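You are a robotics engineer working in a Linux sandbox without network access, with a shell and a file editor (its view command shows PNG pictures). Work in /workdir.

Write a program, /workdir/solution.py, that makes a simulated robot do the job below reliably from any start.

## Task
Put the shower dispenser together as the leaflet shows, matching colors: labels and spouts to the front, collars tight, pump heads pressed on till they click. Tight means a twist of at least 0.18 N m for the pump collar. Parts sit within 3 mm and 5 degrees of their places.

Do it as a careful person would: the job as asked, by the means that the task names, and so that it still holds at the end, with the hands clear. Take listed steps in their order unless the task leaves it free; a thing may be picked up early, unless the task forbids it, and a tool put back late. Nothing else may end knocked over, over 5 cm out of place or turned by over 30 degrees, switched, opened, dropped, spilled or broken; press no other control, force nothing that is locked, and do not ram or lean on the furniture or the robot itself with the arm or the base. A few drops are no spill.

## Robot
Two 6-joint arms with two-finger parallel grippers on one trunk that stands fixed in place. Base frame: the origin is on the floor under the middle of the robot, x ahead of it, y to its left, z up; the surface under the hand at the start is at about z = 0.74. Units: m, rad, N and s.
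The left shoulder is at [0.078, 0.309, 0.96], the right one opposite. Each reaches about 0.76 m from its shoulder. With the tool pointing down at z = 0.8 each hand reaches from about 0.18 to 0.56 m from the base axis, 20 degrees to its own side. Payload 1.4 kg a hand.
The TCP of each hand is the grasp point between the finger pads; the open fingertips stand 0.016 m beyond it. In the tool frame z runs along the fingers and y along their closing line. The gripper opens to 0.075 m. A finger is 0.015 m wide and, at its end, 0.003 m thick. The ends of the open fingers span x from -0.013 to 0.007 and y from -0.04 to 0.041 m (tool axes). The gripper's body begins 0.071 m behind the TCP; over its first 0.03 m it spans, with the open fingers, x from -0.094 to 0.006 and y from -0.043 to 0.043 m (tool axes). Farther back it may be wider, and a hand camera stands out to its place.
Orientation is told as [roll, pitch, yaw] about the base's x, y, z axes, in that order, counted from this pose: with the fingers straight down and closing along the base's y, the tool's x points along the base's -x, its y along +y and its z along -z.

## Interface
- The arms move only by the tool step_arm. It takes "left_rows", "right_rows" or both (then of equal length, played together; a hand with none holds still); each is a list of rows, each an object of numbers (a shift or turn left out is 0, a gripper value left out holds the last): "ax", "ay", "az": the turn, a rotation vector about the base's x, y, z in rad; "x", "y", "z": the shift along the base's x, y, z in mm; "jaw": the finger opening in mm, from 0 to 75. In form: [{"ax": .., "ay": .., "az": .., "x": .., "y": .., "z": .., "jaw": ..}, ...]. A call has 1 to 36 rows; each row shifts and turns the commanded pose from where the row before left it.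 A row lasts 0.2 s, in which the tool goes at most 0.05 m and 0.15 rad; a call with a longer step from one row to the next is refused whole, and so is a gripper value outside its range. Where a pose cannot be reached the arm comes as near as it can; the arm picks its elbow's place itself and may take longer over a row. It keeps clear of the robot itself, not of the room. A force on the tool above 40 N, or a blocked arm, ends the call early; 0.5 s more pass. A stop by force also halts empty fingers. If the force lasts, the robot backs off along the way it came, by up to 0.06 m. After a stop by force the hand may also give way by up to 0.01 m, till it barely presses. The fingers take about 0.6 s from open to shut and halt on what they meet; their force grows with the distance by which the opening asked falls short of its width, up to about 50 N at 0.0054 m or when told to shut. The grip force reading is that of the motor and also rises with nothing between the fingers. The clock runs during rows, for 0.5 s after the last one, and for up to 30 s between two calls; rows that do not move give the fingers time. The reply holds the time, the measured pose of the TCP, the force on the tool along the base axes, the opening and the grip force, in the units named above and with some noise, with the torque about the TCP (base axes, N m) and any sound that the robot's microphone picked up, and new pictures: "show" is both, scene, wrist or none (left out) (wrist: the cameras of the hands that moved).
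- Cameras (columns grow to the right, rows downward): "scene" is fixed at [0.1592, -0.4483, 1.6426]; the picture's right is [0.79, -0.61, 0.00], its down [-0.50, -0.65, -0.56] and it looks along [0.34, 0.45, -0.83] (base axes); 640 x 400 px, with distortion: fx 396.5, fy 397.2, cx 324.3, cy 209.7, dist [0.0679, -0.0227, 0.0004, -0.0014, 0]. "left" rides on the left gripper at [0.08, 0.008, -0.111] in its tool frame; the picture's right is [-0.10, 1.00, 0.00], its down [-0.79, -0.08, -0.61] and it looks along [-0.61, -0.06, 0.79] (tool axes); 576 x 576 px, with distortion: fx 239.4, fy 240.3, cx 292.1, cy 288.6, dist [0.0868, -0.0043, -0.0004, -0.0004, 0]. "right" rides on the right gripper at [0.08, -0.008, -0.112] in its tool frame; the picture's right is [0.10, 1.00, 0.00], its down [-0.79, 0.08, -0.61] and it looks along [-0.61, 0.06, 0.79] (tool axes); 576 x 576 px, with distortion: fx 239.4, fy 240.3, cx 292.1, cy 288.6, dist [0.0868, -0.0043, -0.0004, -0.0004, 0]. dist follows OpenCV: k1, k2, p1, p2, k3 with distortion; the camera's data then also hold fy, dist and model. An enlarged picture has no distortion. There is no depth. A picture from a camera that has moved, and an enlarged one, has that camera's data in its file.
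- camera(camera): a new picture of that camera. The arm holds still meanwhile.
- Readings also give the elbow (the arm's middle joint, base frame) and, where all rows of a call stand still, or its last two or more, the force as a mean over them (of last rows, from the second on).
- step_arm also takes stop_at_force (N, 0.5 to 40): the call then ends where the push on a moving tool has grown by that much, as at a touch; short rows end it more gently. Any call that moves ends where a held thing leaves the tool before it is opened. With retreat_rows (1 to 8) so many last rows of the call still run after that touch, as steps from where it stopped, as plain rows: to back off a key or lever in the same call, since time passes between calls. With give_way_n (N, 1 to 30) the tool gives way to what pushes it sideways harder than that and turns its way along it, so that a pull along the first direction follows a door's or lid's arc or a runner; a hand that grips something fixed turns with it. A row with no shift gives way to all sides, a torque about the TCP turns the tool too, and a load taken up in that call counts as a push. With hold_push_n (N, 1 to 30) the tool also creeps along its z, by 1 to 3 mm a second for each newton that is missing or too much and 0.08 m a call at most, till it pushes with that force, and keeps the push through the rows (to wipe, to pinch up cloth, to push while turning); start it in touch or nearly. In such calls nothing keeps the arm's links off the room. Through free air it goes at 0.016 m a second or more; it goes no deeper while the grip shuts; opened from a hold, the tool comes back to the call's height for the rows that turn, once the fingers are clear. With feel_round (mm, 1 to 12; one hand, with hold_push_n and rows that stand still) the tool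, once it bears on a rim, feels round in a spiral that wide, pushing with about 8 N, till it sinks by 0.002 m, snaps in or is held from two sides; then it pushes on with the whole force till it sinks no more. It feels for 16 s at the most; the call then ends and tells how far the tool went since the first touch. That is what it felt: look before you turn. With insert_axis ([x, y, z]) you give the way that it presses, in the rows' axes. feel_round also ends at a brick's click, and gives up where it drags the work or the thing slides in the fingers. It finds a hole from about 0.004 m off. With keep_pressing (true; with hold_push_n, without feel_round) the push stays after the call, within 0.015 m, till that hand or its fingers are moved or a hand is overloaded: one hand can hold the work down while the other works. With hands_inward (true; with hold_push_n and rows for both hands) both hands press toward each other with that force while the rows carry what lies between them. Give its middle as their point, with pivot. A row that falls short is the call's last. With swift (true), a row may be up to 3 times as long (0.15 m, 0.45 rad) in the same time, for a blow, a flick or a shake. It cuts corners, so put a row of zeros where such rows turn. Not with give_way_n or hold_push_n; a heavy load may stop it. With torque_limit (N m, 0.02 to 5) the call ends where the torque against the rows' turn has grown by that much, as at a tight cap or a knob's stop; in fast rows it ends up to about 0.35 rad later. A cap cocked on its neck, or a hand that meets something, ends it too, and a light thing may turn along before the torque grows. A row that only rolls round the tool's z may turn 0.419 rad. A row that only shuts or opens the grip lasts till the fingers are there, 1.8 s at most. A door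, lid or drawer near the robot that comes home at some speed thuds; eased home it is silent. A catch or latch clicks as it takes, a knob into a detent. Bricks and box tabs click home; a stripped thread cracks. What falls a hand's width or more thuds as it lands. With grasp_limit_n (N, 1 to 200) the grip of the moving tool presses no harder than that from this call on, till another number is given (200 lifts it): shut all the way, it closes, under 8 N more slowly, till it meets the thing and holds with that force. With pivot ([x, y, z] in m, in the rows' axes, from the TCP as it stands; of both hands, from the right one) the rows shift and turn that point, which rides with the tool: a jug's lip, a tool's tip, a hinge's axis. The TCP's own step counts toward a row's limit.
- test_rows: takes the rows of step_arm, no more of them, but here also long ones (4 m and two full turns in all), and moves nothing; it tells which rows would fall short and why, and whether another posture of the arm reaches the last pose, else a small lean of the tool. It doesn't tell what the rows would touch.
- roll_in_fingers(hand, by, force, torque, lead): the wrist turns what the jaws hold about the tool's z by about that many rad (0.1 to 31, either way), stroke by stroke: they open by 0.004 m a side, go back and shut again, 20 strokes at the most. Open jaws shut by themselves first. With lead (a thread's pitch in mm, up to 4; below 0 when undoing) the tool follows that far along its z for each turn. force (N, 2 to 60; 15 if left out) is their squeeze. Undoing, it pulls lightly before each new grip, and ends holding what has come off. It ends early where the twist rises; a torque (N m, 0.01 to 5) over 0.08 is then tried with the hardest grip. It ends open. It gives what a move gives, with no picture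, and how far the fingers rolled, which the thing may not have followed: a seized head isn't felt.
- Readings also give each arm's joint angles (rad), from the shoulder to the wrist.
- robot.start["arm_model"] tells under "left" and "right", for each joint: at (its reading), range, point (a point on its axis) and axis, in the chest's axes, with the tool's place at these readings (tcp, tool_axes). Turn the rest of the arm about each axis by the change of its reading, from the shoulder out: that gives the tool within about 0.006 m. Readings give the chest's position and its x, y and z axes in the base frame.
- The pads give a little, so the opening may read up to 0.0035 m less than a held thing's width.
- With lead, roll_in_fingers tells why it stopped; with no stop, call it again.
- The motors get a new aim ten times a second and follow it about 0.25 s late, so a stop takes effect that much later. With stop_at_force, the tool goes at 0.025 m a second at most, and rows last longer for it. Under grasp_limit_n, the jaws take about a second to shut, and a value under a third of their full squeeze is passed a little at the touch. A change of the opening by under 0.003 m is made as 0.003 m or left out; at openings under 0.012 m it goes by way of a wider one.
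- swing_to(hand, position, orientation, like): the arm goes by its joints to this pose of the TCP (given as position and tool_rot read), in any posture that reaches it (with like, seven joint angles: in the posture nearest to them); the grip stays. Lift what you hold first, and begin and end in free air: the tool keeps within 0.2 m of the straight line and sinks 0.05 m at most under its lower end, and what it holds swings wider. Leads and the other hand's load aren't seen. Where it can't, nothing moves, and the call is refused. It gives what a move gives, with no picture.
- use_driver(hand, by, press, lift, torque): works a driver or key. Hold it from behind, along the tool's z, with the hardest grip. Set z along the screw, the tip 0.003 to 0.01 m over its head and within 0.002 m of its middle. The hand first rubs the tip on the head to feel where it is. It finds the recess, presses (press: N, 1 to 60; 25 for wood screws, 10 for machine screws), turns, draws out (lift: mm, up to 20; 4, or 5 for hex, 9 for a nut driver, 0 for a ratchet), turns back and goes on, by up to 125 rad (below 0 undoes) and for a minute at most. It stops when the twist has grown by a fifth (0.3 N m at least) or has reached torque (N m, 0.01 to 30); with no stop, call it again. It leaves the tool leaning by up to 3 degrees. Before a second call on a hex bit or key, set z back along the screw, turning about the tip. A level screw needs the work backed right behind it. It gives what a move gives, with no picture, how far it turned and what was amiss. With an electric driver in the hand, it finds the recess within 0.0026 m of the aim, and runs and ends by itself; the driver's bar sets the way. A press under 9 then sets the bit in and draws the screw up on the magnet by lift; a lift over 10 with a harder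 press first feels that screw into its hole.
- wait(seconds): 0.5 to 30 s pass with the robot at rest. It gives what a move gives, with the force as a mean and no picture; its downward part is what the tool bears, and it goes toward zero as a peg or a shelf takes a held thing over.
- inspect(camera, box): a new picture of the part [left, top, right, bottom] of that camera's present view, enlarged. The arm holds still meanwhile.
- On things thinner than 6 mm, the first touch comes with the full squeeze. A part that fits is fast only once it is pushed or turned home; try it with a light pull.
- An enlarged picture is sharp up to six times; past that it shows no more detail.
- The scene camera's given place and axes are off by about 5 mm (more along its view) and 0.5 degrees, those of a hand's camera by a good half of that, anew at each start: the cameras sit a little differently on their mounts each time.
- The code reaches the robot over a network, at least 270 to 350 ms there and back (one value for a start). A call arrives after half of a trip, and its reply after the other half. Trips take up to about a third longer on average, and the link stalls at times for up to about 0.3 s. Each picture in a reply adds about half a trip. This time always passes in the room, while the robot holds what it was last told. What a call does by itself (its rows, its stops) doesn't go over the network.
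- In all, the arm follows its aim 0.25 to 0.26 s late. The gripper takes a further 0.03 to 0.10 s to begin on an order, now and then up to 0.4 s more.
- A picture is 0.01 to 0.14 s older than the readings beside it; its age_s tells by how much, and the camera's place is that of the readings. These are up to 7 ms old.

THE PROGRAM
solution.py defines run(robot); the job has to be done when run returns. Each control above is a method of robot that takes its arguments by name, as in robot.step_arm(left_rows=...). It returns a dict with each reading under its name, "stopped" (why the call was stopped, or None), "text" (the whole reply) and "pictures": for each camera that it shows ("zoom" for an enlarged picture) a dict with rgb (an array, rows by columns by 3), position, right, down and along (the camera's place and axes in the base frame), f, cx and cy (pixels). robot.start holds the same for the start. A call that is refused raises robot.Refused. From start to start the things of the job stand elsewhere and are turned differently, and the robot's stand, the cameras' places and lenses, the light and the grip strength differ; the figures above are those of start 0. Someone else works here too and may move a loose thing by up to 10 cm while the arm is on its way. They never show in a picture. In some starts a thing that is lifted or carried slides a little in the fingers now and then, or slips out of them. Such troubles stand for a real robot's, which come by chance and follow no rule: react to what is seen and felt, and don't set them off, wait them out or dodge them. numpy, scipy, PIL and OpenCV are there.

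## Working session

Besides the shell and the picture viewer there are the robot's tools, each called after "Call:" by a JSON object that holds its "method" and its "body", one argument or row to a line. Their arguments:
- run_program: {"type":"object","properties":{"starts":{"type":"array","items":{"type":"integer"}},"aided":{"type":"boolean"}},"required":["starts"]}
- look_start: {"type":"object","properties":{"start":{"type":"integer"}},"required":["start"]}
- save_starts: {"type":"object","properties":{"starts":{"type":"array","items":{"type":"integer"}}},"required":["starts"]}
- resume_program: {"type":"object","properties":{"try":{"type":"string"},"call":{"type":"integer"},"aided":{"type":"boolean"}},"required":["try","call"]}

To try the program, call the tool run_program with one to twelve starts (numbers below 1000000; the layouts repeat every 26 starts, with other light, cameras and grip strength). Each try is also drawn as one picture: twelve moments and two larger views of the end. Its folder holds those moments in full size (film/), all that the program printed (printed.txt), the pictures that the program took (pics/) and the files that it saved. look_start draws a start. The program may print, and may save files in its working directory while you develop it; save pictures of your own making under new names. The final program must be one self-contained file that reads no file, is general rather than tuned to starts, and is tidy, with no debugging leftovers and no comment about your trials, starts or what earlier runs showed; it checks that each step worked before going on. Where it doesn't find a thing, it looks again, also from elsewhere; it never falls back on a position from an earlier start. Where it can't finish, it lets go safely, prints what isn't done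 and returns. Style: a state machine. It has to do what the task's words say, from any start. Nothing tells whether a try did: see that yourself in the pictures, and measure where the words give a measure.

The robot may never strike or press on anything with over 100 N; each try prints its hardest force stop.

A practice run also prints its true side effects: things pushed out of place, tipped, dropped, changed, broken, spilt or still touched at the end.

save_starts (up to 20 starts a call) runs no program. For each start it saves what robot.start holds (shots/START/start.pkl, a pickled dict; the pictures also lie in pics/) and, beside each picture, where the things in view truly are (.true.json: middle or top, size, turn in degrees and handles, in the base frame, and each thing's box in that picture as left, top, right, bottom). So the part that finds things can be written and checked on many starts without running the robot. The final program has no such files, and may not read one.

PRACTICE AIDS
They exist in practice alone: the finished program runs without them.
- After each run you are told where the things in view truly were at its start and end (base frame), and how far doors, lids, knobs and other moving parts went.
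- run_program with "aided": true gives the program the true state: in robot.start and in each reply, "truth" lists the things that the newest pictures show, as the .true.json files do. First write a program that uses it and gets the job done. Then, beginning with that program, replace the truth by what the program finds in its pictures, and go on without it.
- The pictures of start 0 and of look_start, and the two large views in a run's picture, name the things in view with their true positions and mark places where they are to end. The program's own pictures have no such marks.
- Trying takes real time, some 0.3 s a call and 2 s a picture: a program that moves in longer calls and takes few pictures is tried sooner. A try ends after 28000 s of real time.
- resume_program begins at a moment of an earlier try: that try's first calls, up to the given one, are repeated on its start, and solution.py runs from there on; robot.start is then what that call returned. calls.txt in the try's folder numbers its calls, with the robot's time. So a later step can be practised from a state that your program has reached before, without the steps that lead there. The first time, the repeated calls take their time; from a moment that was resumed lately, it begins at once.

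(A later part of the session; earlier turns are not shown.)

```bash
cd /workdir; cat src/h_planner.py
```

```text
# ------------------------------------------------------------------------------------------------------ planning

FINGER_ROOM, RELEASE_ROOM = 9 * MM, 5 * MM
TIPS_OVER = 28 * MM
VIEW_TILT = 13 * DEG
STROKE_STEP = 7.5 * DEG
LEVEL, STEEP = 0.4, 0.87
BERTH = 0.06


def resample(corners, parts):
    """Cuts a path at evenly spaced places, where each of its legs counts as so many parts."""
    total = np.r_[0, np.cumsum(parts)]
    places = np.linspace(0, total[-1], int(np.ceil(total[-1])) + 1)
    return np.stack([np.interp(places, total, column) for column in np.transpose(corners)], 1)


def opening(width, room):
    return min(OPEN, width + 2 * room)


def from_above(tools, slope):
    """Which tool poses don't point up and have a closing line that slopes by no more than the slope given."""
    return (tools[:, Z, Z] < 0.1) & (np.abs(tools[:, Z, Y]) < slope)


def way_up(tools):
    """The steepest direction in which open fingers slide off what is between them."""
    return unit(np.array([0.0, 0.0, 1.0]) - tools[..., :3, Y] * tools[..., Z, Y, None])


def withdrawn(tools, distances):
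    return shift(*np.moveaxis(way_up(tools) * np.asarray(distances)[..., None], -1, 0)) @ tools


@dataclass
class Move:
    """An arm's way to take a thing to a pose: the grip is the tool's pose in the thing's frame."""
    arm: Arm
    grip: np.ndarray
    width: float
    target: np.ndarray
    final: bool
    worth: float


class Planner:
    """Chooses grips, places and ways that the arms can reach and that keep them clear of everything."""

    def __init__(self, world):
        self.world = world
        self.berth = BERTH          # that the arms give each other

    def gaps(self, points, radii, *but):
        """How far balls are from the table and from the things that stand on it."""
        gap = points[..., Z] - self.world.ground(points, 0.01)
        for T, shape in self.world.obstacles(*but):
            local = apply(inverse(T), points)
            near = length(local - shape.centre) < shape.radius + radii + 0.05
            gap[near] = np.minimum(gap[near], shape.distance(local[near]))
        return gap - radii

    def body(self, arm, q):
        """Balls that fill an arm and what it holds."""
        points, radii = arm.balls(q, arm.jaw)
        if arm.held is None:
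            return points, radii
        load = apply(arm.tools(q) @ arm.held.local, arm.held.shape.points)
        return np.concatenate([points, load], -2), np.r_[radii, np.full(load.shape[-2], 2 * MM)]

    def apart(self, arm, q, other_q=None):
        """How far an arm is from the other one."""
        other = self.world.other(arm)
        (a, ra), (b, rb) = self.body(arm, q), self.body(other, other.q if other_q is None else other_q)
        a, b = a[..., TIPS - 2:, None, :], b.reshape(-1, len(rb), 3)[:, TIPS - 2:].reshape(-1, 3)
        rb = np.resize(rb[TIPS - 2:], len(b))
        return (length(a - b) - ra[TIPS - 2:, None] - rb).min((-1, -2))

    def room(self, arm, q):
        return np.minimum(self.gaps(*self.body(arm, q)).min(-1), self.apart(arm, q) - 0.02)

    def raised(self, arm, q, height, inward):
        """Joint angles that have the tool higher and nearer to the shoulder, leaning as it may."""
        q = q.copy()
        step = np.array([-inward * np.cos(q[0]), -inward * np.sin(q[0]), height]) / 5
        for _ in range(5):
            frames = chain(arm.base.pose, q)
            twists = joint_twists(frames)[:, 1:4]
            J = np.vstack([twists[:3] + np.cross(twists[3:].T, frames[-1, :3, 3]).T, 0.06 * twists[3:]])
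            q[1:4] += np.linalg.solve(J.T @ J + 0.001 * np.eye(3), J.T @ np.r_[step, 0, 0, 0])
            q[1:4] = np.clip(q, LOWEST + 0.1, HIGHEST - 0.1)[1:4]
        return q

    def route(self, arm, goal):
        """The corners of a free way to some joint angles, or None."""
        best = (-np.inf, None)
        ends = self.room(arm, np.array([arm.q, goal]))
        for inward, height in [(0, 0)] + [(i, h) for i in (0, 0.07, 0.15) for h in (0.04, 0.08, 0.13, 0.19, 0.26)]:
            top = min(arm.pose[Z, 3], arm.tools(goal)[Z, 3]) + height
            corners = np.array([arm.q] + [self.raised(arm, q, max(top - arm.tools(q)[Z, 3], 0.3 * height), inward)
                                          for q in (arm.q, goal) if height] + [goal])
            q = resample(corners, np.abs(np.diff(corners, axis=0)) @ [35, 35, 30, 15, 12, 7] + 0.01)
            gone = np.r_[0, np.cumsum(length(np.diff(arm.tools(q)[:, :3, 3], axis=0)))]
            need = np.minimum(0.035, np.minimum(ends[0] + 0.3 * gone, ends[1] + 0.3 * (gone[-1] - gone)) - 2 * MM)
            room = self.room(arm, q)
            if (room >= need).all():
                return corners
            if (room > np.minimum(need, 3 * MM) - 4 * MM).all():
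                best = max(best, (np.min(room - np.minimum(need, 0.012)), corners), key=lambda way: way[0])
        return best[1]

    def viewpoint(self, arm, points, heading, elevation, distance, busy=None):
        """Joint angles from which an arm's camera sees some points, as nearly as can be from the given direction and
        distance. With busy, the arm keeps clear of the other one at these joint angles, the last of them not hiding
        the points."""
        target = points.mean(0)
        a, e, d = (v.ravel() for v in np.meshgrid(np.arange(-120, 121, 10) * DEG, np.arange(16, 75, 8) * DEG,
                                                  (0.26, 0.32, 0.38, 0.44, 0.5)))
        places = target - leaning(a, np.pi / 2 - e)[:, :3, Z] * d[:, None]
        q = arm.joints(shift(*places.T) @ leaning(a, np.pi / 2 - e - VIEW_TILT) @ shift(*-arm.eye[:3, 3]))
        cost = (a - heading) ** 2 + 4 * (e - elevation) ** 2 + 60 * (d - distance) ** 2 + 0.2 * q[:, 4] ** 2
        q, cost = np.vstack([q, arm.q]), np.r_[cost + 0.3, self.view_cost(arm, target, heading, elevation, distance)]
        order = [k for k in np.argsort(cost) if arm.margin(q[k]) > 6 * DEG][:150]
        q, cost = q[order], cost[order]
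        balls, radii = self.body(arm, q)
        free = (self.gaps(balls, radii).min(-1) > 0.04) & (np.abs(balls[..., Y]).max(-1) < 0.56)
        if busy is not None:
            free &= self.apart(arm, q, busy) > self.berth + 0.015
        q, cost = q[free][:40], cost[free][:40]
        cameras = arm.tools(q) @ arm.eye
        triangles = np.vstack([apply(thing.pose, thing.shape.triangles) for thing in self.world.known()
                               if thing.shape.distance(apply(inverse(thing.pose), points)).min() > 0.004]
                              + [np.zeros((0, 3, 3))])
        for k, view in enumerate(inverse(cameras)):
            lost = hidden(apply(view, points), apply(view, triangles))
            if busy is not None:
                centres, radii = self.world.other(arm).balls(busy[-1], 0.03)
                rays, centres = apply(view, points), apply(view, centres)
                nearest = np.clip(rays @ centres.T / length(rays)[:, None] ** 2, 0, 1)[..., None] * rays[:, None]
                lost |= (length(nearest - centres) < radii)[:, TIPS:].any(1)
            cost[k] += 5 * lost.mean()
        return q[np.argmin(cost)] if len(q) else None

    @staticmethod
    def view_cost(arm, target, heading, elevation, distance):
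        """How far the view that an arm has now is from a wanted one."""
        sight, P = target - arm.camera.pose[:3, 3], apply(inverse(arm.camera.pose), target[None])[0]
        if not (abs(P[X]) < 0.4 * P[Z] and -0.65 * P[Z] < P[Y] < -0.35 * P[Z]):
            return np.inf
        return ((np.arctan2(sight[Y], sight[X]) - heading) ** 2 + 4 * (np.arcsin(-unit(sight)[Z]) - elevation) ** 2
                + 60 * (length(sight) - distance) ** 2)

    def rate(self, arm, thing, tools, widths, room, rise):
        """How good tool poses on a thing are, with the way up from them; minus infinity where they are of no use."""
        shape, tools = tools.shape[:-2], tools.reshape(-1, 4, 4)
        widths, worth = np.broadcast_to(widths, shape).ravel(), np.full(len(tools), -np.inf)
        fit = np.nonzero(from_above(tools, STEEP))[0]
        q = arm.joints(np.concatenate([shift(z=np.array([0.0, 0.3, 0.65, 1.0]) * rise) @ tools[fit, None],
                                       withdrawn(tools[fit, None], [0.5 * rise, rise])], 1))
        margin, spare = arm.margin(q).min(1), 0.0 if arm.held is thing else 1.0
        fit, q, margin = (a[margin > 2.5 * DEG * spare] for a in (fit, q, margin))
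        for width in np.unique(widths[fit]):
            k = widths[fit] == width
            gap = self.gaps(*arm.balls(q[k], opening(width, room)), thing).min(1)
            tips, rest = gap[:, :TIPS].min(1), gap[:, TIPS:].min(1)
            value = (ramp(margin[k], 0, 14 * DEG) ** 0.5 + ramp(rest, 0, 0.015) ** 0.5 + 0.5 * ramp(tips, -0.004, 0.004)
                     + 0.5 * -tools[fit[k], Z, Z] - 0.25 * q[k, 0, 4] ** 2 - 2 * tools[fit[k], Z, Y] ** 2
                     - np.maximum(tools[fit[k], Z, X] - 0.1, 0))
            worth[fit[k]] = np.where(np.minimum(rest, tips + 6.5 * MM) > 2.5 * MM * spare, value, -np.inf)
        return worth.reshape(shape)

    def takes(self, arm, thing, poses, chosen=slice(None)):
        """How good each grip is to pick a thing up at each of some poses."""
        kind = thing.kind
        return kind.merits[chosen] + self.rate(arm, thing, poses[:, None] @ kind.grips[chosen], kind.widths[chosen],
                                               FINGER_ROOM, kind.lift)

    def gives(self, arm, thing, poses, grips, widths, rise):
        """For each grip, how good it is to put a thing down at each of some poses."""
        return self.rate(arm, thing, poses[:, None] @ grips, widths, RELEASE_ROOM, max(rise, 0.03))

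    def stroke(self, collar, pads, width):
        """The arm, and its grips about a point one after the other, that turn a seated collar farthest clockwise."""
        best = (-np.inf, None, None)
        for arm in self.world.arms:
            toward = pads - arm.base.pose[:3, 3]
            headings = np.arctan2(toward[Y], toward[X]) - np.arange(-22, 23) * STROKE_STEP
            for lean in np.arange(0, 71, 5) * DEG:
                turns = leaning(headings, lean) @ shift(z=-PAD)
                tools = shift(*pads) @ turns
                good = self.rate(arm, collar, tools, width, FINGER_ROOM, 0.04) > 1.2
                good &= arm.margin(arm.joints(tools)) > 8 * DEG
                for first, last in np.nonzero(np.diff(np.r_[0, good, 0]))[0].reshape(-1, 2):
                    value = (last - first) * STROKE_STEP - lean - 3 * max(lean - 50 * DEG, 0)
                    best = max(best, (value, arm, turns[first:last]), key=lambda way: way[0])
        return best[1:]

    def free_places(self, thing, rest):
        """Poses of a thing at rest on free parts of the mat, a few places with many yaws each."""
        world = self.world
        x, y = (a.ravel() for a in np.meshgrid(np.arange(-0.12, 0.11, 0.02), np.arange(-0.34, 0.35, 0.02)))
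        spots = apply(world.board, np.c_[x, y, np.full(x.size, 0.012)])
        room = np.minimum(self.gaps(spots + [0, 0, 0.1], 0.0, thing), 0.09)
        for T, shape in world.obstacles(thing):
            room = np.minimum(room, shape.distance(apply(inverse(T), spots)))
        rolls = rest.pose @ turn(Z, np.array(ALL_ROUND if thing.kind.round else SQUARE) * DEG)
        lie = rolls[np.argmax((rolls[:, Z, :3] @ thing.pose[Z, :3]).round(6))]
        turned = turn(Z, np.arange(0, 360, 20) * DEG) @ shift(*-apply(lie, thing.shape.centre[None])[0, :2]) @ lie
        poses = []
        for _ in range(7):
            spot = spots[np.argmax(room)]
            room = np.where(length(spots - spot) < 0.075, -1, room)
            there = shift(*spot[:2], MAT) @ turned
            points = apply(there, thing.shape.points)
            on_mat = (world.ground(points, 0.005) == MAT).all(1)
            points[..., Z] = np.maximum(points[..., Z], MAT + 0.014)
            poses += list(there[on_mat & (self.gaps(points, 0.0, thing).min(1) > 0.0135)])
        return np.array(poses).reshape(-1, 4, 4)

    def options(self, thing):
        """For each arm that can take a thing as it is: the grips, their widths and their worth."""
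        for arm in self.world.arms:
            if arm.held is thing:
                return [(arm, inverse(thing.local)[None], np.array([arm.width]), np.zeros(1))]
        found = []
        for arm in self.world.arms:
            worth = self.takes(arm, thing, thing.pose[None])[0]
            for move in thing.failed:
                alike = ((thing.kind.grips * move.grip)[:, :3, :3].sum((1, 2)) - 1) / 2
                worth -= (move.arm is arm) * (0.15 + 0.4 * ramp(alike, np.cos(30 * DEG), 1))
            best = np.argsort(-worth)[:min(160, np.isfinite(worth).sum())]
            found += [(arm, thing.kind.grips[best], thing.kind.widths[best], worth[best])] if len(best) else []
        return found

    def best_move(self, thing, options, poses, bonus, rise, final):
        moves = []
        for arm, grips, widths, worth in options:
            total = self.gives(arm, thing, poses, grips, widths, rise) + worth + bonus[:, None]
            if np.isfinite(total).any():
                i, j = np.unravel_index(np.argmax(total), total.shape)
                moves.append(Move(arm, grips[j], widths[j], poses[i], final, total[i, j]))
        return max(moves, key=lambda move: move.worth, default=None)

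    def onward(self, thing, poses, goals, rise):
        """For poses on the way that differ only in place and yaw, the worth of the best move from each to a goal."""
        kind, best = thing.kind, np.full(len(poses), -np.inf)
        if not (len(poses) and len(goals)):
            return best
        able = np.nonzero(from_above(poses[0] @ kind.grips, LEVEL))[0]
        for arm in self.world.arms:
            worth = self.gives(arm, thing, goals, kind.grips[able], kind.widths[able], rise).max(0)
            chosen = np.argsort(-worth - kind.merits[able])[:min(60, np.isfinite(worth).sum())]
            if len(chosen):
                best = np.maximum(best, (self.takes(arm, thing, poses, able[chosen]) + worth[chosen]).max(1))
        return best

    def move(self, thing, goal, straight=True):
        """The next move of a thing towards its goal: straight there, or to where it can be taken anew."""
        kind, options = thing.kind, self.options(thing)
        goals = goal @ shift(z=kind.drop) @ turn(Z, np.array(kind.yaws) * DEG)
        if kind is HOLDER:
            return self.best_move(thing, options, goals, np.zeros(1), 0.0, False)
        move = self.best_move(thing, options, goals, np.zeros(len(goals)), kind.entry, True) if straight else None
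        if move or not options:
            return move
        upright = self.free_places(thing, kind.rests[0])
        handy = np.max([np.sort(self.takes(arm, thing, upright, kind.usual), 1)[:, -6] for arm in self.world.arms], 0)
        onward = np.maximum(self.onward(thing, upright, goals, kind.entry), handy - 6 + upright[:, X, X])
        move = self.best_move(thing, options, upright, onward, 0.0, False)
        if move or len(kind.rests) < 2:
            return move
        flat = self.free_places(thing, kind.rests[1])
        onward = np.max([self.onward(thing, flat, goals, kind.entry), self.onward(thing, flat, upright[::3], 0.0) - 3,
                         -8 - 10 * apply(flat, kind.shape.centre[None])[:, 0, X]], 0)
        return self.best_move(thing, options, flat, onward, 0.0, False)
```

```bash
cd /workdir; cat src/f_parts.py; ls runs/023_start57/film runs/023_start57/pics | tail -30
```

```text
# ----------------------------------------------------------------------------------------------------- the parts

PAD = 6 * MM
OVER_RIM, OVER_WAY = 4.5 * MM, 14 * MM
ALL_ROUND = np.arange(0, 360, 10)


def grips(point, headings, leans, width, merit=0.0, slant=0.0, short=0.0):
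    """Tool poses in a part's frame that have the pads at a point, or level with it and short of it; the widths that
    they close on, and their merits."""
    heading, lean = (a.ravel() * DEG for a in np.meshgrid(headings, leans))
    tools = (shift(*np.array(point) * MM) @ turn(Y, slant * DEG) @ turn(Z, heading) @ shift(-short * MM)
             @ leaning(0.0, lean) @ shift(z=-PAD))
    return tools, np.full(len(tools), width * MM), np.full(len(tools), merit)


@dataclass
class Rest:
    """A way to lie on the table: the pose at yaw 0, the yaws to try in a search, how well the pose then holds, and by
    how much better than the usual way it has to match a picture."""
    pose: np.ndarray
    yaws: np.ndarray
    sigma: np.ndarray
    handicap: float = 0.0


def standing(yaws=(0,), height=0.0, sigma=(0.4, 0.25)):
    return Rest(shift(z=height * MM), np.array(yaws) * DEG, spread([60, 60, sigma[0]], [sigma[1], sigma[1], 8]))


def lying(height, tilt=90, roll=0, sigma=(6, 6), handicap=0.0, yaws=range(0, 360, 15)):
    return Rest(shift(z=height * MM) @ turn(Y, tilt * DEG) @ turn(Z, roll * DEG), np.array(yaws) * DEG,
                spread([60, 60, sigma[0]], [sigma[1], sigma[1], 8]), handicap)


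@dataclass(eq=False)
class Kind:
    """A kind of part."""
    shape: Shape
    size: float                     # of the spot that it makes in a picture
    support: float                  # the share of its outline that a picture has to show to find it
    rests: list                     # the ways in which it may lie, the usual one first
    holds: list = field(default_factory=list)       # sets of grips, the best first
    yaws: tuple = (0,)              # at which it may be put in its place
    rims: tuple = ((0, 1),)         # on its way down: the heights at which it meets one, and its leeway there, in mm
    lift: float = 0.05              # how far it is lifted straight up
    drop: float = 0.0               # how far over its place it may be let go
    aside: tuple = (0, 0)           # how far it keeps to the back at its last rim and at its first one, in mm

    def __post_init__(self):
        self.entry = self.rims[0][0] * MM + OVER_WAY
        self.needed = max(0.35, 0.82 * self.support)        # to see it where it is expected
        self.round = len(self.yaws) > 2
        self.foot = self.shape.points[self.shape.points[:, Z] < MM]
        if self.holds:
            holds = [[column[self.leaves_room(*hold[:2])] for column in hold] for hold in self.holds]
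            self.grips, self.widths, self.merits = (np.concatenate(column) for column in zip(*holds))
            self.usual = np.nonzero((self.merits == 0) & (self.grips[:, Z, Z] < -0.6))[0][::3]

    def leaves_room(self, tools, widths):
        """Which grips touch the part with nothing but the ends of the fingers."""
        balls = hand_balls(widths[0] + 2 * MM, 1.0)[TIPS:]
        return (self.shape.distance(apply(tools, balls[:, :3])) - balls[:, 3]).min(1) > -0.5 * MM


UPRIGHT, ANY_LEAN = np.arange(-12, 80, 6), np.arange(-135, 180, 7.5)
SQUARE, FULL_TURN = (0, 90, 180, 270), range(0, 360, 20)
HOLDER = Kind(holder_shape(), 0.12, 0.55, [standing(range(-40, 41, 8), sigma=(0.2, 0.05))],
              [grips((SOCKET_X + 4, y, BLOCK_TOP - 7), (0,), range(0, 43, 6), 14.6) for y in (-PITCH / 2, PITCH / 2)])
RACK = Kind(rack_shape(), 0.07, 0.45, [standing(range(-24, 25, 8), sigma=(0.2, 0.05))])
TROUGH = Kind(trough_shape(), 0.06, 0.54, [standing(range(0, 180, 6))],
              [grips((x, 0, 18.5), (90, 270), UPRIGHT, 2) for x in (-19.5, 19.5)], (0, 180), ((28, 2.5), (6, 1.3)),
              aside=(0.5, -4.5))
BOTTLE = Kind(bottle_shape(), 0.07, 0.45,
              [standing(range(0, 90, 10), sigma=(4, 3)), lying(26), lying(14, 72)]
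              + [lying(35, 90, roll, handicap=0.03) for roll in (-22, 22, 45)],
              [grips((0, 0, 123), ALL_ROUND, ANY_LEAN, 24)]
              + [grips((0, 0, z), SQUARE, ANY_LEAN, 52, -0.7) for z in (30, 55, 85)]
              + [grips((0, 0, z), SQUARE, range(120, 160, 3), 52, merit, short=short)
                 for z, short, merit in ((24, 10, -1.0), (16, 13, -1.4), (9, 16, -2.0), (6, 19, -3.0))], (0,), ((28, 1.2),))
YOKE = Kind(yoke_shape(), 0.06, 0.5, [standing(range(0, 180, 6), 12, (3, 0.4)), standing(range(0, 180, 6))],
            [grips((0, y, 8 - abs(slant) / 4), (90, 270), np.arange(-48, 60, 6), 44, -abs(y) / 300 - (slant / 12) ** 2, slant)
             for y in (0, -34, 34) for slant in (0, -7, 7, -14, 14, -17, 17)], (0, 180), ((22.7, 1.3),), drop=0.008)
PUMP = Kind(pump_shape(), 0.025, 0.42, [lying(2.5, 85, sigma=(3, 2))],
            [grips((0, 0, 126), ALL_ROUND, UPRIGHT, 14), grips((0, 0, 122), ALL_ROUND, ANY_LEAN, 14, -1.5)],
            FULL_TURN, ((108, 3),), 0.125)
COLLAR = Kind(collar_shape(), 0.03, 0.42,
              [standing(), lying(15.7, 90, 0, (0.4, 0.5), 0.06), lying(18, 180, 0, (0.4, 0.25), 0.06, (0,))],
              [grips((0, 0, 15), ALL_ROUND, UPRIGHT, 31), grips((0, 0, 9), ALL_ROUND, ANY_LEAN, 31, -1.5)],
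              FULL_TURN, ((42, 3), (8, 1.2)))
HEAD = Kind(head_shape(), 0.028, 0.48,
            [standing(range(0, 360, 15))] + [lying(11.2, 87, roll, (1, 3), 0.06) for roll in (101, -101)]
            + [lying(4.4, -23.7, 0, (1, 2), 0.03), lying(23, 180, 0, (0.4, 1), 0.06)],
            [grips((0, 0, 19), (-40, -30, -20, -10, 0, 10, 20, 30, 40, 160, 170, 180, 190, 200), UPRIGHT, 25),
             grips((0, 0, 5), (90, 270), ANY_LEAN, 22, -1.5)], (0,), ((14.5, 0.9),))


class Thing(Frame):
    def __init__(self, belief, name, kind, tint):
        super().__init__(belief, Room, np.eye(4), spread(1, 1))
        self.name, self.kind, self.shape, self.tint = name, kind, kind.shape, tint
        self.known = False
        self.label = np.zeros(4)        # how much speaks for the label being on each face
        self.failed = []                # the moves with it that went wrong

    @property
    def points(self):
        return apply(self.pose, self.shape.points)

    @property
    def centre(self):
        return apply(self.pose, self.shape.centre[None])[0]

    @property
    def tilt(self):
        return np.arccos(np.clip(self.pose[Z, Z], -1, 1))

    @property
    def bearers(self):
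        """The things that this one rides on, the nearest first."""
        return [self.parent] + self.parent.bearers if isinstance(self.parent, Thing) else []

    @property
    def mislabelled(self):
        """Whether the label has been seen on another face than the one at -x."""
        return self.label.max() > self.label[0] + 0.5

    def face_label(self):
        if self.mislabelled:
            k = int(np.argmax(self.label))
            self.rename(turn(Z, k * np.pi / 2))
            self.label = np.roll(self.label, -k)


218_zoom.json
218_zoom.png
220_zoom.json
220_zoom.png
222_zoom.json
222_zoom.png
225_zoom.json
225_zoom.png
228_zoom.json
228_zoom.png
232_zoom.json
232_zoom.png
234_zoom.json
234_zoom.png
236_zoom.json
236_zoom.png
238_zoom.json
238_zoom.png
240_zoom.json
240_zoom.png
244_zoom.json
244_zoom.png
247_zoom.json
247_zoom.png
249_zoom.json
249_zoom.png
251_zoom.json
251_zoom.png
254_zoom.json
254_zoom.png
```

View /workdir/runs/023_start57/film.png

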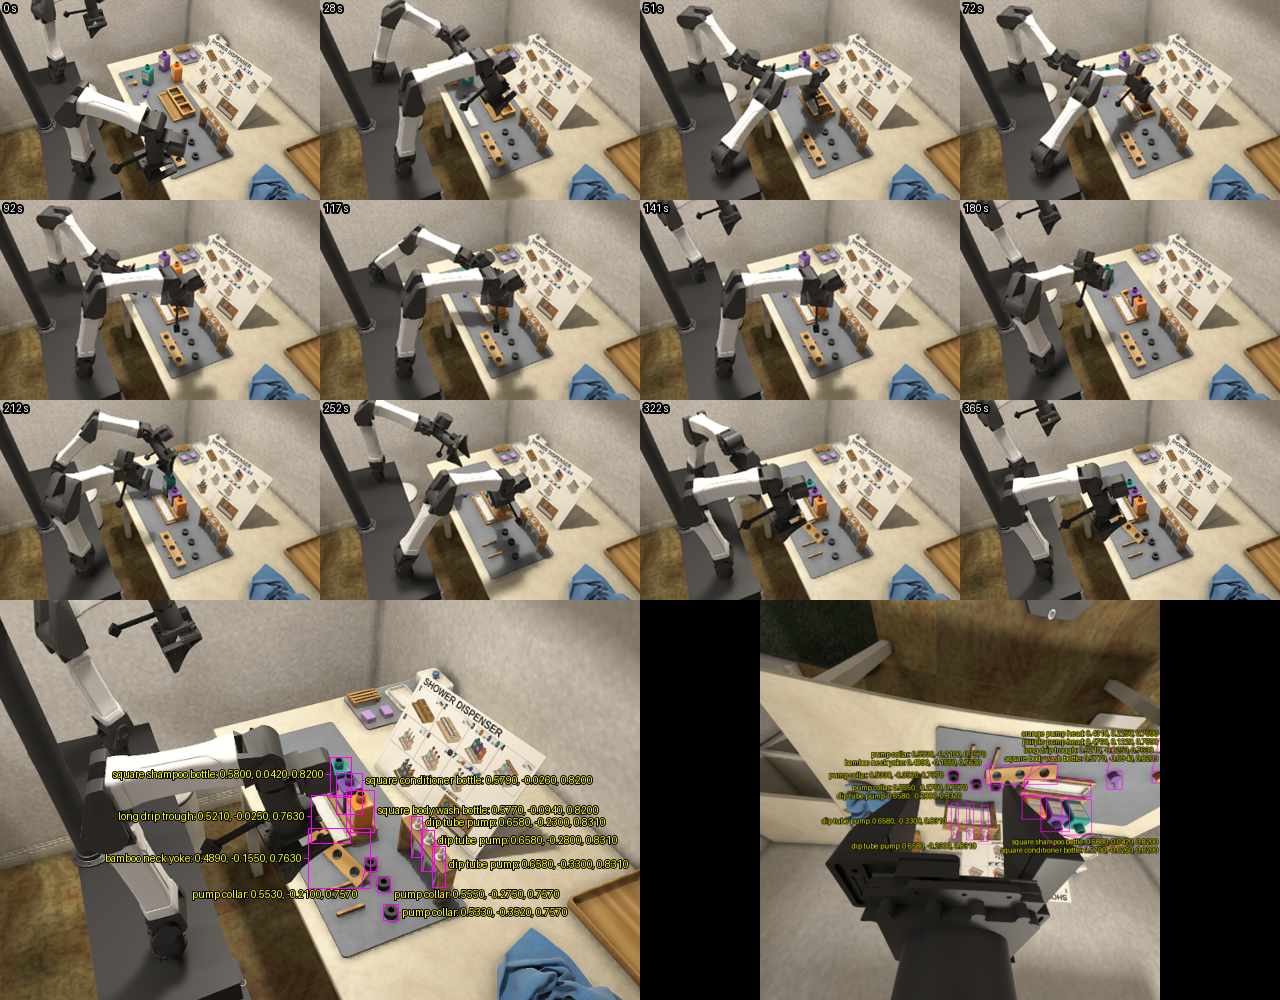

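```bash
cd /workdir; grep -v "see " runs/023_start55/log.txt | awk '$1>=150 && $1<=180' | cut -c1-190; sed -n 160,172p runs/023_start55/calls.txt | cut -c1-400
```

```text
151 224    doubt
151 224   miss 2.3 h 29.4 [1.78 1.51]
152 227   nudge [0.  0.  0.  0.  0.  1.1] err [ 0.   -0.12  1.03 -0.56 -0.12 -0.2 ] lead [ 0.03  0.15 -1.07  0.59  0.09  0.87]
152 227   miss 1.6 h 25.6 [-1.37  0.7 ]
153 229   nudge [ 0.   -0.61  0.    0.    0.    0.  ] err [ 0.    0.61 -0.1   0.08  0.21 -0.02] lead [ 0.02 -1.12 -0.35  0.22 -0.18  0.4 ]
153 229   miss 1.9 h 26.0 [-0.83  1.65]
154 230   nudge [ 0.   -0.59  0.    0.    0.    0.43] err [ 0.    0.21  0.05 -0.04 -0.08  0.17] lead [ 0.01 -1.32 -0.22  0.15 -0.01  0.49]
154 230   miss 0.7 h 29.1 [-0.41 -0.04]
154 230 == enter teal bottle left lean 22 head -28  cpu 25
155 232   nudge [ 0.    0.92  0.   -0.5   0.   -0.31] err [-0.3  -0.81  0.59 -0.36 -0.    0.49] lead [ 0.31  1.59 -0.7  -0.1  -0.   -0.93]
155 232   miss 3.4 h 25.8 [-0.21 -3.33]
156 233   nudge [ 0.    0.62  0.    0.    0.   -1.75] err [ 0.02  0.36  0.31 -0.41 -0.    0.41] lead [ 0.14  1.22 -0.67  0.36 -0.   -1.35]
156 233   miss 1.4 h 16.0 [-1.33 -0.26]
156 233 == lower teal bottle left lean 21 head -29  cpu 25
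157 235   miss 0.9 h 1.2 [ 0.68 -0.65]
157 235 == release teal bottle left lean 23 head -29  cpu 25
159 238 == verify teal bottle left lean 23 head -29  cpu 25
161 238    doubt
161 238 DONE teal bottle [-0.  -0.  -0.8] [0.1 0.1 0.2] ([0.537, 0.101, 0.82], -90.0, 0)
161 238 == choose teal bottle left lean 23 head -29  cpu 25
161 238 == approach yoke left lean 23 head -29  cpu 26
163 246 TROUBLE the left arm was stopped: left hand out of reach, approached as far as the arm can
163 246 == recover yoke left lean 46 head -91  cpu 26
164 246 TROUBLE it found no way there; nothing moved
164 246 == recover yoke left lean 46 head -91  cpu 26
164 246 == choose yoke left lean 46 head -91  cpu 26
164 246 == approach yoke right lean 53 head 80  cpu 26
165 248 TROUBLE the right arm was stopped: right hand out of reach, approached as far as the arm can
165 248 == recover yoke right lean 53 head 80  cpu 26
166 248 TROUBLE it found no way there; nothing moved
166 248 == recover yoke right lean 53 head 80  cpu 26
166 248 == choose yoke right lean 53 head 80  cpu 26
166 248 == approach yoke right lean 53 head 80 STAGE cpu 27
169 248 == grasp yoke right lean 1 head -91 STAGE cpu 27
172 264   nudge [ 0.    0.47  0.    0.   -0.3  -0.29] err [-0.05 -0.11  0.14 -0.08 -0.53  0.24] lead [-0.15  1.   -0.02 -0.1   0.1  -0.58]
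173 265   nudge [ 0.    0.    0.    0.    0.61 -0.4 ] err [-0.   -0.04  0.04 -0.02 -0.28 -0.14] lead [-0.07  0.47 -0.05 -0.03  0.94 -0.45]
173 265   settle 2 calls [-0.39 -0.94  0.89]
176 265 == carry yoke right lean 1 head -92 STAGE cpu 27
177 276 == put_down yoke right lean 2 head 88 STAGE cpu 28
179 278 == release yoke right lean 1 head 88 STAGE cpu 28
179 278   miss 3.7 h -6.0 [1.81 3.18]
160 238.5 s inspect
161 239.0 s inspect
162 242.5 s step_arm
163 246.4 s step_arm
164 248.1 s step_arm
165 253.7 s step_arm
166 259.8 s step_arm
167 260.1 s inspect
168 261.8 s step_arm
169 262.1 s inspect
170 263.9 s step_arm
171 265.3 s step_arm
172 267.1 s step_arm
```

```bash
cd /workdir; cat src/i_driver.py src/e_arm.py
```

```text
# ------------------------------------------------------------------------------------------- moving and looking

ROW_KEYS = ('x', 'y', 'z', 'ax', 'ay', 'az')
MOST_ROWS, ROW_SHIFT, ROW_TURN = 36, 0.049, 0.147
SCATTER = np.array([0.15, 0.3, 0.3, 0.25, 0.22, 0.2]) * DEG
JOINT_SETS = np.arange(64)[:, None] >> np.arange(6) & 1


class Trouble(Exception):
    """Something did not go as planned; the job takes stock and tries again."""


class Driver:
    """Sends the arms along paths of joint angles, and takes the pictures."""

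    def __init__(self, robot, world, planner):
        self.robot, self.world, self.planner = robot, world, planner
        self.reply = robot.start

    def note(self, reply, arm, paused=False):
        self.reply = reply
        for each in self.world.arms:
            each.take_reading(each.read_pose(reply), moved=each is arm)
            each.resting = each.read_pose(reply) if paused or each is not arm else None
            each.width = reply[each.name + '_gripper_width']

    def send(self, arm, commands, jaw=None, **options):
        """Plays joint commands as rows."""
        path = np.vstack([arm.command, within_limits(commands)])
        for _ in range(3):
            path = resample(path, np.maximum(np.ceil(rows_for(chain(arm.mount, path)[:, -1])), 1))
        while len(path) > 1:
            part, path = path[:MOST_ROWS + 1], path[MOST_ROWS:]
            tools = chain(arm.mount, part)[:, -1]
            steps = np.c_[np.diff(tools[:, :3, 3], axis=0) / MM, rotvec(tools[1:] @ inverse(tools[:-1]))]
            rows = [dict(zip(ROW_KEYS, step)) for step in steps.tolist()]
            if jaw is not None:
                rows[0]['jaw'], arm.jaw = float(jaw / MM), jaw
            reply = self.robot.step_arm(**{arm.name + '_rows': rows}, **options)
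            stop = reply['stopped'] or next((key for key in reply if 'out of reach' in key), None)
            arm.command = joints_for(arm.mount, arm.read_pose(reply)) if stop else part[-1]
            self.note(reply, arm, paused=np.abs(steps[-2:]).max() < 1e-6)
            if stop:
                arm.adrift = True
                raise Trouble(f'the {arm.name} arm was stopped: {stop}')

    def follow(self, arm, path, jaw=None, pause=0):
        """Takes the links along a path that starts where they are, and gives them some rows to come to rest."""
        commands = arm.commands(path)
        self.send(arm, np.vstack([commands] + [commands[-1]] * pause), jaw)

    def travel(self, arm, goal, jaw=None):
        """Goes to some joint angles, slower where there is little room. Tells whether there was a free way."""
        corners = self.planner.route(arm, goal)
        if corners is None:
            return False
        q = resample(corners, np.abs(np.diff(corners, axis=0)).max(1) / 0.04 + 0.01)
        pace = 0.35 + 0.55 * ramp(self.planner.room(arm, q), 0.01, 0.05)
        pace[[0, -1]] = 0.15
        path = resample(q, rows_for(arm.tools(q)) * 2 / (pace[1:] + pace[:-1]) + 1e-3)
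        self.follow(arm, path, jaw)
        arm.learn_friction(path)
        return True

    def ease(self, arm):
        """Sets the command anew to where the arm is, after a stop or a push have left it known only roughly."""
        command, arm.adrift = within_limits(arm.link), False
        T = chain(arm.mount, command)[-1]
        angles = Rotation.from_matrix((T @ inverse(DOWN))[:3, :3]).as_euler('xyz')
        reply = self.robot.swing_to(hand=arm.name, position=T[:3, 3].tolist(), orientation=angles.tolist())
        arm.command = command
        self.note(reply, arm)

    def relax(self, arm):
        """Takes back what the commands lead by, so that the arm presses no more."""
        self.follow(arm, np.array([arm.q, arm.q]))

    def line(self, arm, tools, pace=0.012):
        """The path along straight lines through some tool poses, with so many metres to a row."""
        path, T = [arm.q], arm.pose
        for goal in tools:
            step = twist_of(inverse(T) @ goal)
            rows = int(max(length(step[:3]), 0.2 * length(step[3:])) / pace) + 1
            path += [arm.joints(T @ motion(step * k / rows)) for k in range(1, rows + 1)]
            T = goal
        if arm.margin(np.array(path[1:])).min() < -1.5 * DEG:
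            raise Trouble(f'out of the reach of the {arm.name} arm')

    def glide(self, arm, *tools, pace=0.012, jaw=None):
        self.follow(arm, self.line(arm, tools, pace), jaw)

    def nudge(self, arm, tool, points, upright=0.25):
        """A small move that takes points of the tool's frame to where a pose has them; their height counts less.
        Each joint that moves stops a little beside its aim, so it uses as few of them as will do."""
        twists, here = joint_twists(arm.frames), apply(arm.pose, points)
        weights = np.array([1, 1, upright]) / len(points) ** 0.5
        shifts = (twists[:3].T[:, None] + np.cross(twists[3:].T[:, None], here)) * weights
        J = np.vstack([shifts.reshape(6, -1).T, 0.04 * twists[3:], np.diag(0.012 + 0.04 * length(shifts.reshape(6, -1)))])
        wanted = np.r_[((apply(tool, points) - here) * weights).ravel(), 0.04 * rotvec(tool @ inverse(arm.pose)), [0] * 6]
        steps = np.linalg.pinv(J * JOINT_SETS[:, None]) @ wanted
        cost = length(steps @ J.T - wanted) ** 2 + JOINT_SETS @ (SCATTER * length(J.T)) ** 2
        step = steps[1 + np.argmin(cost[1:])]
        path = np.linspace(arm.q, arm.q + step, 2 + int(np.abs(step).max() / DEG))
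        self.follow(arm, path, pause=2)

    def settle(self, arm, tool, point, tolerance):
        """Brings the tool to a pose, till a point of the tool's frame is there."""
        for k in range(5):
            miss = (arm.pose - tool) @ np.r_[point, 1]
            if max(length(miss[:2]), 0.6 * abs(miss[Z])) < tolerance * (1 + 0.1 * k):
                break
            if length(miss) > 0.007:
                self.glide(arm, tool)
            else:
                self.nudge(arm, tool, np.array([point]), 0.6)

    def bear(self, arm, path, force, point):
        """Takes the links along a path while the tool presses down at a point."""
        give = [arm.give_under(q, np.array([0.0, 0.0, -force]), point) for q in path[1:]]
        self.send(arm, arm.commands(path)[1 - len(path):] + give)

    def push(self, arm, q, force, point):
        """Presses straight down at a point, with the links near some joint angles. Tells whether a click was heard."""
        give = arm.give_under(q, np.array([0.0, 0.0, -force]), point)
        way = unit((arm.tools(q + give) - arm.tools(q))[:3, 3])
        arm.adrift = True
        self.send(arm, arm.commands(np.array([arm.q, q]))[-1:] + give, hold_push_n=force, insert_axis=way.tolist())
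        return any(sound in str(self.reply.get('heard')) for sound in ('snap', 'click'))

    def rise(self, arm):
        """Lifts a hand, till it has room or can go no higher."""
        heights = np.arange(0, 0.15, 0.01)
        q = arm.joints(shift(z=heights) @ arm.pose if arm.held else withdrawn(arm.pose, heights))
        roomy = self.planner.gaps(*self.planner.body(arm, q)).min(-1) > 0.018
        enough = roomy[:-1] | (arm.margin(q[1:]) < -DEG)
        top = np.argmax(np.r_[enough, True])
        if top:
            self.follow(arm, np.vstack([arm.q, q[1:top + 1]]))

    def set_jaw(self, arm, jaw, **options):
        self.send(arm, arm.command[None], jaw, **options)

    def picture(self, arm, points=None, border=0.0):
        """A picture from a hand's camera, enlarged to some points with a border round them."""
        if points is None:
            raw = self.robot.camera(camera=arm.name)['pictures'][arm.name]
        else:
            P = apply(inverse(arm.camera.pose), points)
            uv = np.clip(arm.lens.project(P), 0, arm.lens.size)
            pixels = 4 + border * arm.lens.f[0] / max(np.median(P[:, Z]), 0.05)
            half = np.clip(np.ptp(uv, axis=0).max() / 2 + pixels, 48, arm.lens.size.min() / 2)
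            middle = np.clip((uv.min(0) + uv.max(0)) / 2, half, arm.lens.size - half)
            box = np.r_[middle - half, middle + half].round().astype(int).tolist()
            raw = self.robot.inspect(camera=arm.name, box=box)['pictures']['zoom']
        picture = Picture(raw, arm.camera)
        arm.take_view(picture.read)
        return picture


def rows_for(tools):
    """How many rows it takes at the least to get a tool from pose to pose."""
    return np.maximum(length(np.diff(tools[:, :3, 3], axis=0)) / ROW_SHIFT,
                      length(rotvec(tools[1:] @ inverse(tools[:-1]))) / ROW_TURN)

# ------------------------------------------------------------------------------------------------------ the arms

STIFFNESS = np.array([80.0, 80.0, 80.0, 10.0, 10.0, 10.0])
PLAY = np.array([0.17, 0.0, 0.0, 0.17, 0.2, 0.22]) * DEG
SAG = np.array([0.0, 0.007, 0.0, 0.0, 0.0, 0.0])
HAND_WEIGHT, HAND_CENTRE = np.array([0.0, 0.0, -8.0]), np.array([-0.035, 0.0, -0.11])
OPEN = 75 * MM


class Arm:
    """One arm. Its angles q are those of the links; the commands lead them by what friction takes."""

    def __init__(self, belief, name, start):
        self.name, self.side = name, SIDES[name]
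        self.mount = shift(0.06, 0.3 * self.side, 0.96)
        self.base = Frame(belief, Room, self.mount, spread(8, 0.6))
        self.offset = JointErrors(belief, np.array([0.5, 0.5, 0.5, 2.8, 2.2, 2.8]) * DEG)
        self.posture = JointErrors(belief, np.array([0.12, 0.25, 0.25, 0.4, 0.3, 0.25]) * DEG)
        self.wander = JointErrors(belief, np.array([0.08, 0.12, 0.1, 0.15, 0.15, 0.15]) * DEG)
        self.lead = np.array([[-0.47, -0.85, -0.85, -0.7, -0.65, -0.6], [0.47, 0.8, 0.5, 0.9, 0.75, 0.7]]) * DEG
        self.command = self.link = joints_for(self.mount, self.read_pose(start))
        self.jaw = self.width = start[name + '_gripper_width']
        self.held, self.adrift, self.resting = None, False, None
        self.lens = Lens(start['pictures'][name])
        self.eye = inverse(self.read_pose(start)) @ Picture(start['pictures'][name], None).read
        self.camera = Frame(belief, self, self.eye, spread(3.2, 0.25))
        self.solved = (None, None)

    def read_pose(self, reply):
        R = Rotation.from_euler('xyz', reply[self.name + '_tool_rot']).as_matrix()
        return pose(R, reply[self.name + '_position']) @ DOWN

    @property
    def errors(self):
        return self.offset.value + self.posture.value + self.wander.value + SAG * self.link

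    @property
    def q(self):
        return self.link + self.errors

    @property
    def frames(self):
        key = self.q.tobytes() + self.base.local.tobytes()
        if key != self.solved[0]:
            self.solved = key, chain(self.base.pose, self.q)
        return self.solved[1]

    @property
    def pose(self):
        return self.frames[-1]

    def jacobian(self):
        J = self.base.jacobian()
        J[:, self.offset.slot] = J[:, self.posture.slot] = J[:, self.wander.slot] = joint_twists(self.frames)
        return J

    def joints(self, tools):
        return joints_for(self.base.pose, tools)

    def tools(self, q):
        return chain(self.base.pose, q)[..., -1, :, :]

    def margin(self, q):
        """How far the joints are from their nearest limit, both as they are and as they are read. The elbow's way to
        the full stretch counts by the reach that it gains."""
        middle, slack = q - self.offset.value / 2, np.abs(self.offset.value) / 2
        below, above = middle - slack - LOWEST, HIGHEST - middle - slack
        bend = below[..., 2] + LEAST_BEND
        below[..., 2] = 0.75 * (bend * np.abs(bend) - LEAST_BEND ** 2)
        return np.minimum(below, above).min(-1)

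    def balls(self, q, jaw):
        """Balls that fill the hand and the forearm, for joint angles of shape (..., 6)."""
        frames = chain(self.base.pose, q)
        hand = hand_balls(jaw, self.side)
        elbow, wrist = frames[..., 2, None, :3, 3], frames[..., 3, None, :3, 3]
        forearm = wrist + (elbow - wrist) * np.array([[0.0], [0.25], [0.5], [0.75]])
        return np.concatenate([apply(frames[..., -1, :, :], hand[:, :3]), forearm], -2), np.r_[hand[:, 3], [0.05] * 4]

    def take_reading(self, tool, moved=False):
        """Works out where the links are from where the motors are, with the play between them."""
        read = joints_for(self.mount, tool)
        frames = chain(self.mount, read)
        weight = np.r_[HAND_WEIGHT, np.cross(apply(frames[-1], HAND_CENTRE[None])[0], HAND_WEIGHT)]
        load = weight @ joint_twists(frames) / STIFFNESS - (self.command - read)
        link = np.where(np.abs(load) > 0.1 * DEG, read + PLAY * np.sign(load),
                        np.clip(self.link, read - PLAY, read + PLAY))
        gone = np.abs(link - self.link)
        self.wander.fade(np.exp(-gone.max() / 0.5 - np.minimum(gone / DEG, 0.15) - (0.02 if moved else 0.003)))
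        self.posture.fade(np.full(6, np.exp(-(gone.max() / 0.8) ** 2)))
        self.link = link

    def take_view(self, camera):
        """Takes the camera's pose that came with a picture: as a reading, or else to mend the drift between the two."""
        if self.resting is None:
            self.take_reading(camera @ inverse(self.eye))
        else:
            self.eye = inverse(self.resting) @ camera

    def commands(self, path):
        """The commands that take the links along a path of angles. Friction is taken up before the start; a joint
        that is to go on keeps the lead at which it sticks now, and one that is to stay gets half of that."""
        steps, lead = np.diff(path, axis=0), self.command - self.link
        ahead = np.abs(path[-1] - path[:-1]) + np.abs(steps)
        fresh = np.where(steps > 0, self.lead[1], self.lead[0]) * (0.8 + 0.2 * ramp(np.abs(steps), 0, DEG))
        stuck = (np.abs(steps) < DEG) & (lead * fresh > fresh ** 2) & (np.abs(lead) < 1.6 * DEG)
        moving = (ahead > 0.15 * DEG) & (np.abs(steps) > 0.02 * DEG)
        leads = np.where(moving, np.where(stuck, lead, fresh), np.clip(lead / 2, *(self.lead / 2)))
        commands = path[1:] + leads
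        if np.abs(leads[0] - lead).max() > 0.8 * DEG:
            commands = np.vstack([path[0] + 0.8 * leads[0], commands])
        return commands - self.errors - SAG * (commands - self.q)

    def give_under(self, q, force, point):
        """By how much the commands must lead at some joint angles for the tool to press with a force at a point."""
        return np.r_[force, np.cross(point, force)] @ joint_twists(chain(self.base.pose, q)) / STIFFNESS

    def learn_friction(self, path):
        """After a free move: notes by how much the joints that went far stay behind their commands."""
        last = path[-1] - path[max(len(path) - 4, 0)]
        steady = (np.abs(last) > 0.8 * DEG) & (last * (path[-1] - path[-2]) > 0)
        for j in np.nonzero(steady)[0]:
            row = int(last[j] > 0)
            self.lead[row, j] += 0.2 * np.clip(self.command[j] - self.link[j] - self.lead[row, j], -DEG, DEG)
```

```bash
cd /workdir; cat dev/rec.py | head -60; ls runs/023_start55 | head; cat dev/txt.py; sed -n 1,160p src/a_geometry.py
```

```text
"""Development only: records every call and reply."""
import time, pickle, cv2, numpy as np
def pack(r):
    r = dict(r)
    ps = {}
    for k, p in (r.get('pictures') or {}).items():
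        p = dict(p); p['png'] = cv2.imencode('.png', p.pop('rgb'), [cv2.IMWRITE_PNG_COMPRESSION, 1])[1]; ps[k] = p
    r['pictures'] = ps
    return r
def unpack(r):
    r = dict(r); ps = {}
    for k, p in r['pictures'].items():
        p = dict(p); p['rgb'] = cv2.imdecode(p.pop('png'), 1); ps[k] = p
    r['pictures'] = ps
    return r
class Rec:
    def __init__(self, robot, path='rec.pkl'):
        self._r = robot; self.Refused = robot.Refused; self.start = robot.start
        self._f = open(path, 'wb'); self.n = 0; self.tag = None; self.last = robot.start
        self._put('start', {}, robot.start)
    def _put(self, name, kw, r):
        pickle.dump((self.n, name, kw, pack(r), self.tag), self._f); self._f.flush()
    def __getattr__(self, name):
        def call(**kw):
            self.n += 1
            t = time.time(); r = getattr(self._r, name)(**kw); r['real'] = time.time() - t; r['cpu'] = time.process_time()
            self._put(name, kw, r); self.last = r
            return r
        return call
def load(path):
    out = []
    with open(path, 'rb') as f:
        while True:
            try: out.append(pickle.load(f))
            except EOFError: return out
calls.txt
ck.pkl
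film
film.png
log.txt
ov.pkl
pics
printed.txt
rec.pkl
solution.py
"""reply texts beyond the readings: txt.py RUN a b"""
import sys;sys.path.insert(0,'/workdir/dev')
from harness import *
for run in sys.argv[1].split(','):
  for n,name,kw,r,_ in entries(f'/workdir/runs/{run}/rec.pkl'):
    if int(sys.argv[2])<=n<=int(sys.argv[3]) and name not in('inspect','camera','start'):
        ex=[l for l in r['text'].split('\n') if not l.startswith(('left','right','chest','time_s'))]
        h='left' if 'left_rows' in kw else 'right'
        if len(sys.argv)>4 or ex: print(run,n,name,h,len(kw.get(h+'_rows',[])),np.degrees(r[h+'_joint angles']).round() if len(sys.argv)>4 else '',' '.join(ex)[:400])
"""Puts the shower dispenser together.

The readings of the arms are some degrees off and their joints stick, so the program keeps one joint estimate of
the arms' errors and of all parts. Every picture corrects it by matching the parts' outlines. A state machine takes
the parts through the leaflet's steps and checks each of them before it goes on.

Units are m, rad and N; shapes are given in mm. A pose is a 4 x 4 matrix, a twist is (shift, turn).
"""
from dataclasses import dataclass, field
from functools import lru_cache
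from itertools import permutations

import cv2
import numpy as np
from scipy.spatial.transform import Rotation

MM = 1e-3
DEG = np.pi / 180
X, Y, Z = 0, 1, 2
TABLE, MAT = 0.740, 0.748


# ------------------------------------------------------------------------------------------------- rigid motions

def shift(x=0.0, y=0.0, z=0.0):
    """Translations; arrays give a stack of them."""
    T = np.tile(np.eye(4), np.broadcast(x, y, z).shape + (1, 1))
    T[..., X, 3], T[..., Y, 3], T[..., Z, 3] = x, y, z
    return T


def turn(axis, angle):
    """Rotations about a coordinate axis; an array gives a stack of them."""
    T = np.tile(np.eye(4), np.shape(angle) + (1, 1))
    a, b = (axis + 1) % 3, (axis + 2) % 3
    T[..., a, a] = T[..., b, b] = np.cos(angle)
    T[..., b, a], T[..., a, b] = np.sin(angle), -np.sin(angle)
    return T


def pose(R, p):
    T = shift(*p)
    T[:3, :3] = R
    return T


def inverse(T):
    return np.linalg.inv(T)


def apply(T, points):
    return points @ np.swapaxes(T[..., :3, :3], -1, -2) + T[..., None, :3, 3]


def skew(v):
    return np.cross(np.eye(3), np.asarray(v)[..., None, :])


def rotvec(T):
    return Rotation.from_matrix(T[..., :3, :3]).as_rotvec()


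def yaw_of(T):
    return np.arctan2(T[Y, X], T[X, X])


def sweep(w):
    """Maps a twist's linear part to the shift that it gives while it turns by w."""
    a, W = max(np.linalg.norm(w), 1e-4), skew(w)
    return np.eye(3) + (1 - np.cos(a)) / a ** 2 * W + (a - np.sin(a)) / a ** 3 * W @ W


def motion(twist):
    return pose(Rotation.from_rotvec(twist[3:]).as_matrix(), sweep(twist[3:]) @ twist[:3])


def twist_of(T):
    w = rotvec(T)
    return np.r_[np.linalg.solve(sweep(w), T[:3, 3]), w]


def adjoint(T):
    R = T[:3, :3]
    return np.block([[R, skew(T[:3, 3]) @ R], [np.zeros((3, 3)), R]])


def length(v):
    return np.linalg.norm(v, axis=-1)


def unit(v):
    return v / (length(v)[..., None] + 1e-30)


def ramp(value, zero, one):
    return np.clip((value - zero) / (one - zero), 0, 1)


def spread(shifts, turns):
    """Standard deviations of a twist, from mm and degrees."""
    return np.r_[np.ones(3) * shifts * MM, np.ones(3) * turns * DEG]


# ---------------------------------------------------------------------------------------------------- kinematics

SIDES = {'left': 1.0, 'right': -1.0}
DOWN = turn(Y, np.pi)
UPPER_ARM, FOREARM, WRIST = 0.264, np.array([0.245, 0.0, 0.06]), 0.074
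TCP = np.array([0.044, 0.0, 0.1663])
ELBOW_BEND = np.arctan2(FOREARM[Z], FOREARM[X])
AXES = (Z, Y, Y, Y, X, Z)
LINKS = (np.eye(4), shift(x=0.02), shift(z=UPPER_ARM) @ turn(Y, -np.pi / 2), shift(*FOREARM) @ turn(Y, -np.pi / 2),
         shift(z=-WRIST), np.eye(4))
LEAST_BEND = 0.28
LOWEST = np.array([-1.9, -1.536, ELBOW_BEND + LEAST_BEND, -1.536, -1.536, -2.059])
HIGHEST = np.array([1.9, 2.059, 2.8, 1.536, 1.536, 2.059])


def chain(base, q):
    """The frames of the six joints and of the tool, for joint angles of shape (..., 6)."""
    frames = [base]
    for k, (link, axis) in enumerate(zip(LINKS, AXES)):
        frames.append(frames[-1] @ link @ turn(axis, q[..., k]))
    return np.stack(frames[1:] + [frames[-1] @ DOWN @ shift(*TCP)], -3)


def joint_twists(frames):
    """The twist that each joint gives the tool, as the columns of a matrix."""
    axes = frames[np.arange(6), :3, AXES]
    return np.c_[np.cross(frames[:6, :3, 3], axes), axes].T


def joints_for(base, tool):
    """Joint angles for tool poses. Out of reach the elbow's angle goes on falling, beyond its limit."""
    T = inverse(base) @ tool
    wrist = T[..., :3, 3] - T[..., :3, :3] @ TCP
    yaw = np.arctan2(wrist[..., Y], wrist[..., X])
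    M = turn(Z, -yaw) @ T @ DOWN
    pitch = np.arctan2(M[..., X, Z], M[..., Z, Z])
    out = np.hypot(wrist[..., X], wrist[..., Y]) - LINKS[1][X, 3] + WRIST * np.sin(pitch)
    up = wrist[..., Z] + WRIST * np.cos(pitch)
    fore = length(FOREARM)
    cosine = (out ** 2 + up ** 2 - UPPER_ARM ** 2 - fore ** 2) / (2 * UPPER_ARM * fore)
    bend = np.arccos(np.clip(cosine, -1, 1)) - np.maximum(cosine - 1, 0)
    shoulder = np.arctan2(out, up) - np.arctan2(fore * np.sin(bend), UPPER_ARM + fore * np.cos(bend))
    elbow = bend + ELBOW_BEND
    return np.stack([yaw, shoulder, elbow, pitch + np.pi - shoulder - elbow, -np.arcsin(np.clip(M[..., Y, Z], -1, 1)),
                     np.arctan2(M[..., Y, X], M[..., Y, Y])], -1)


def within_limits(q):
    """Joint angles brought within their limits. An elbow that is too straight is bent so that the hand draws back."""
    return np.clip(q + np.maximum(LOWEST - q, 0)[..., 2:3] * [0, -0.49, 1, -0.51, 0, 0], LOWEST, HIGHEST)


def leaning(heading, lean):
    """The tool's orientation with a level closing line, leaning from straight down towards the heading."""
    return turn(Z, heading) @ turn(Y, -np.asarray(lean)) @ DOWN
```

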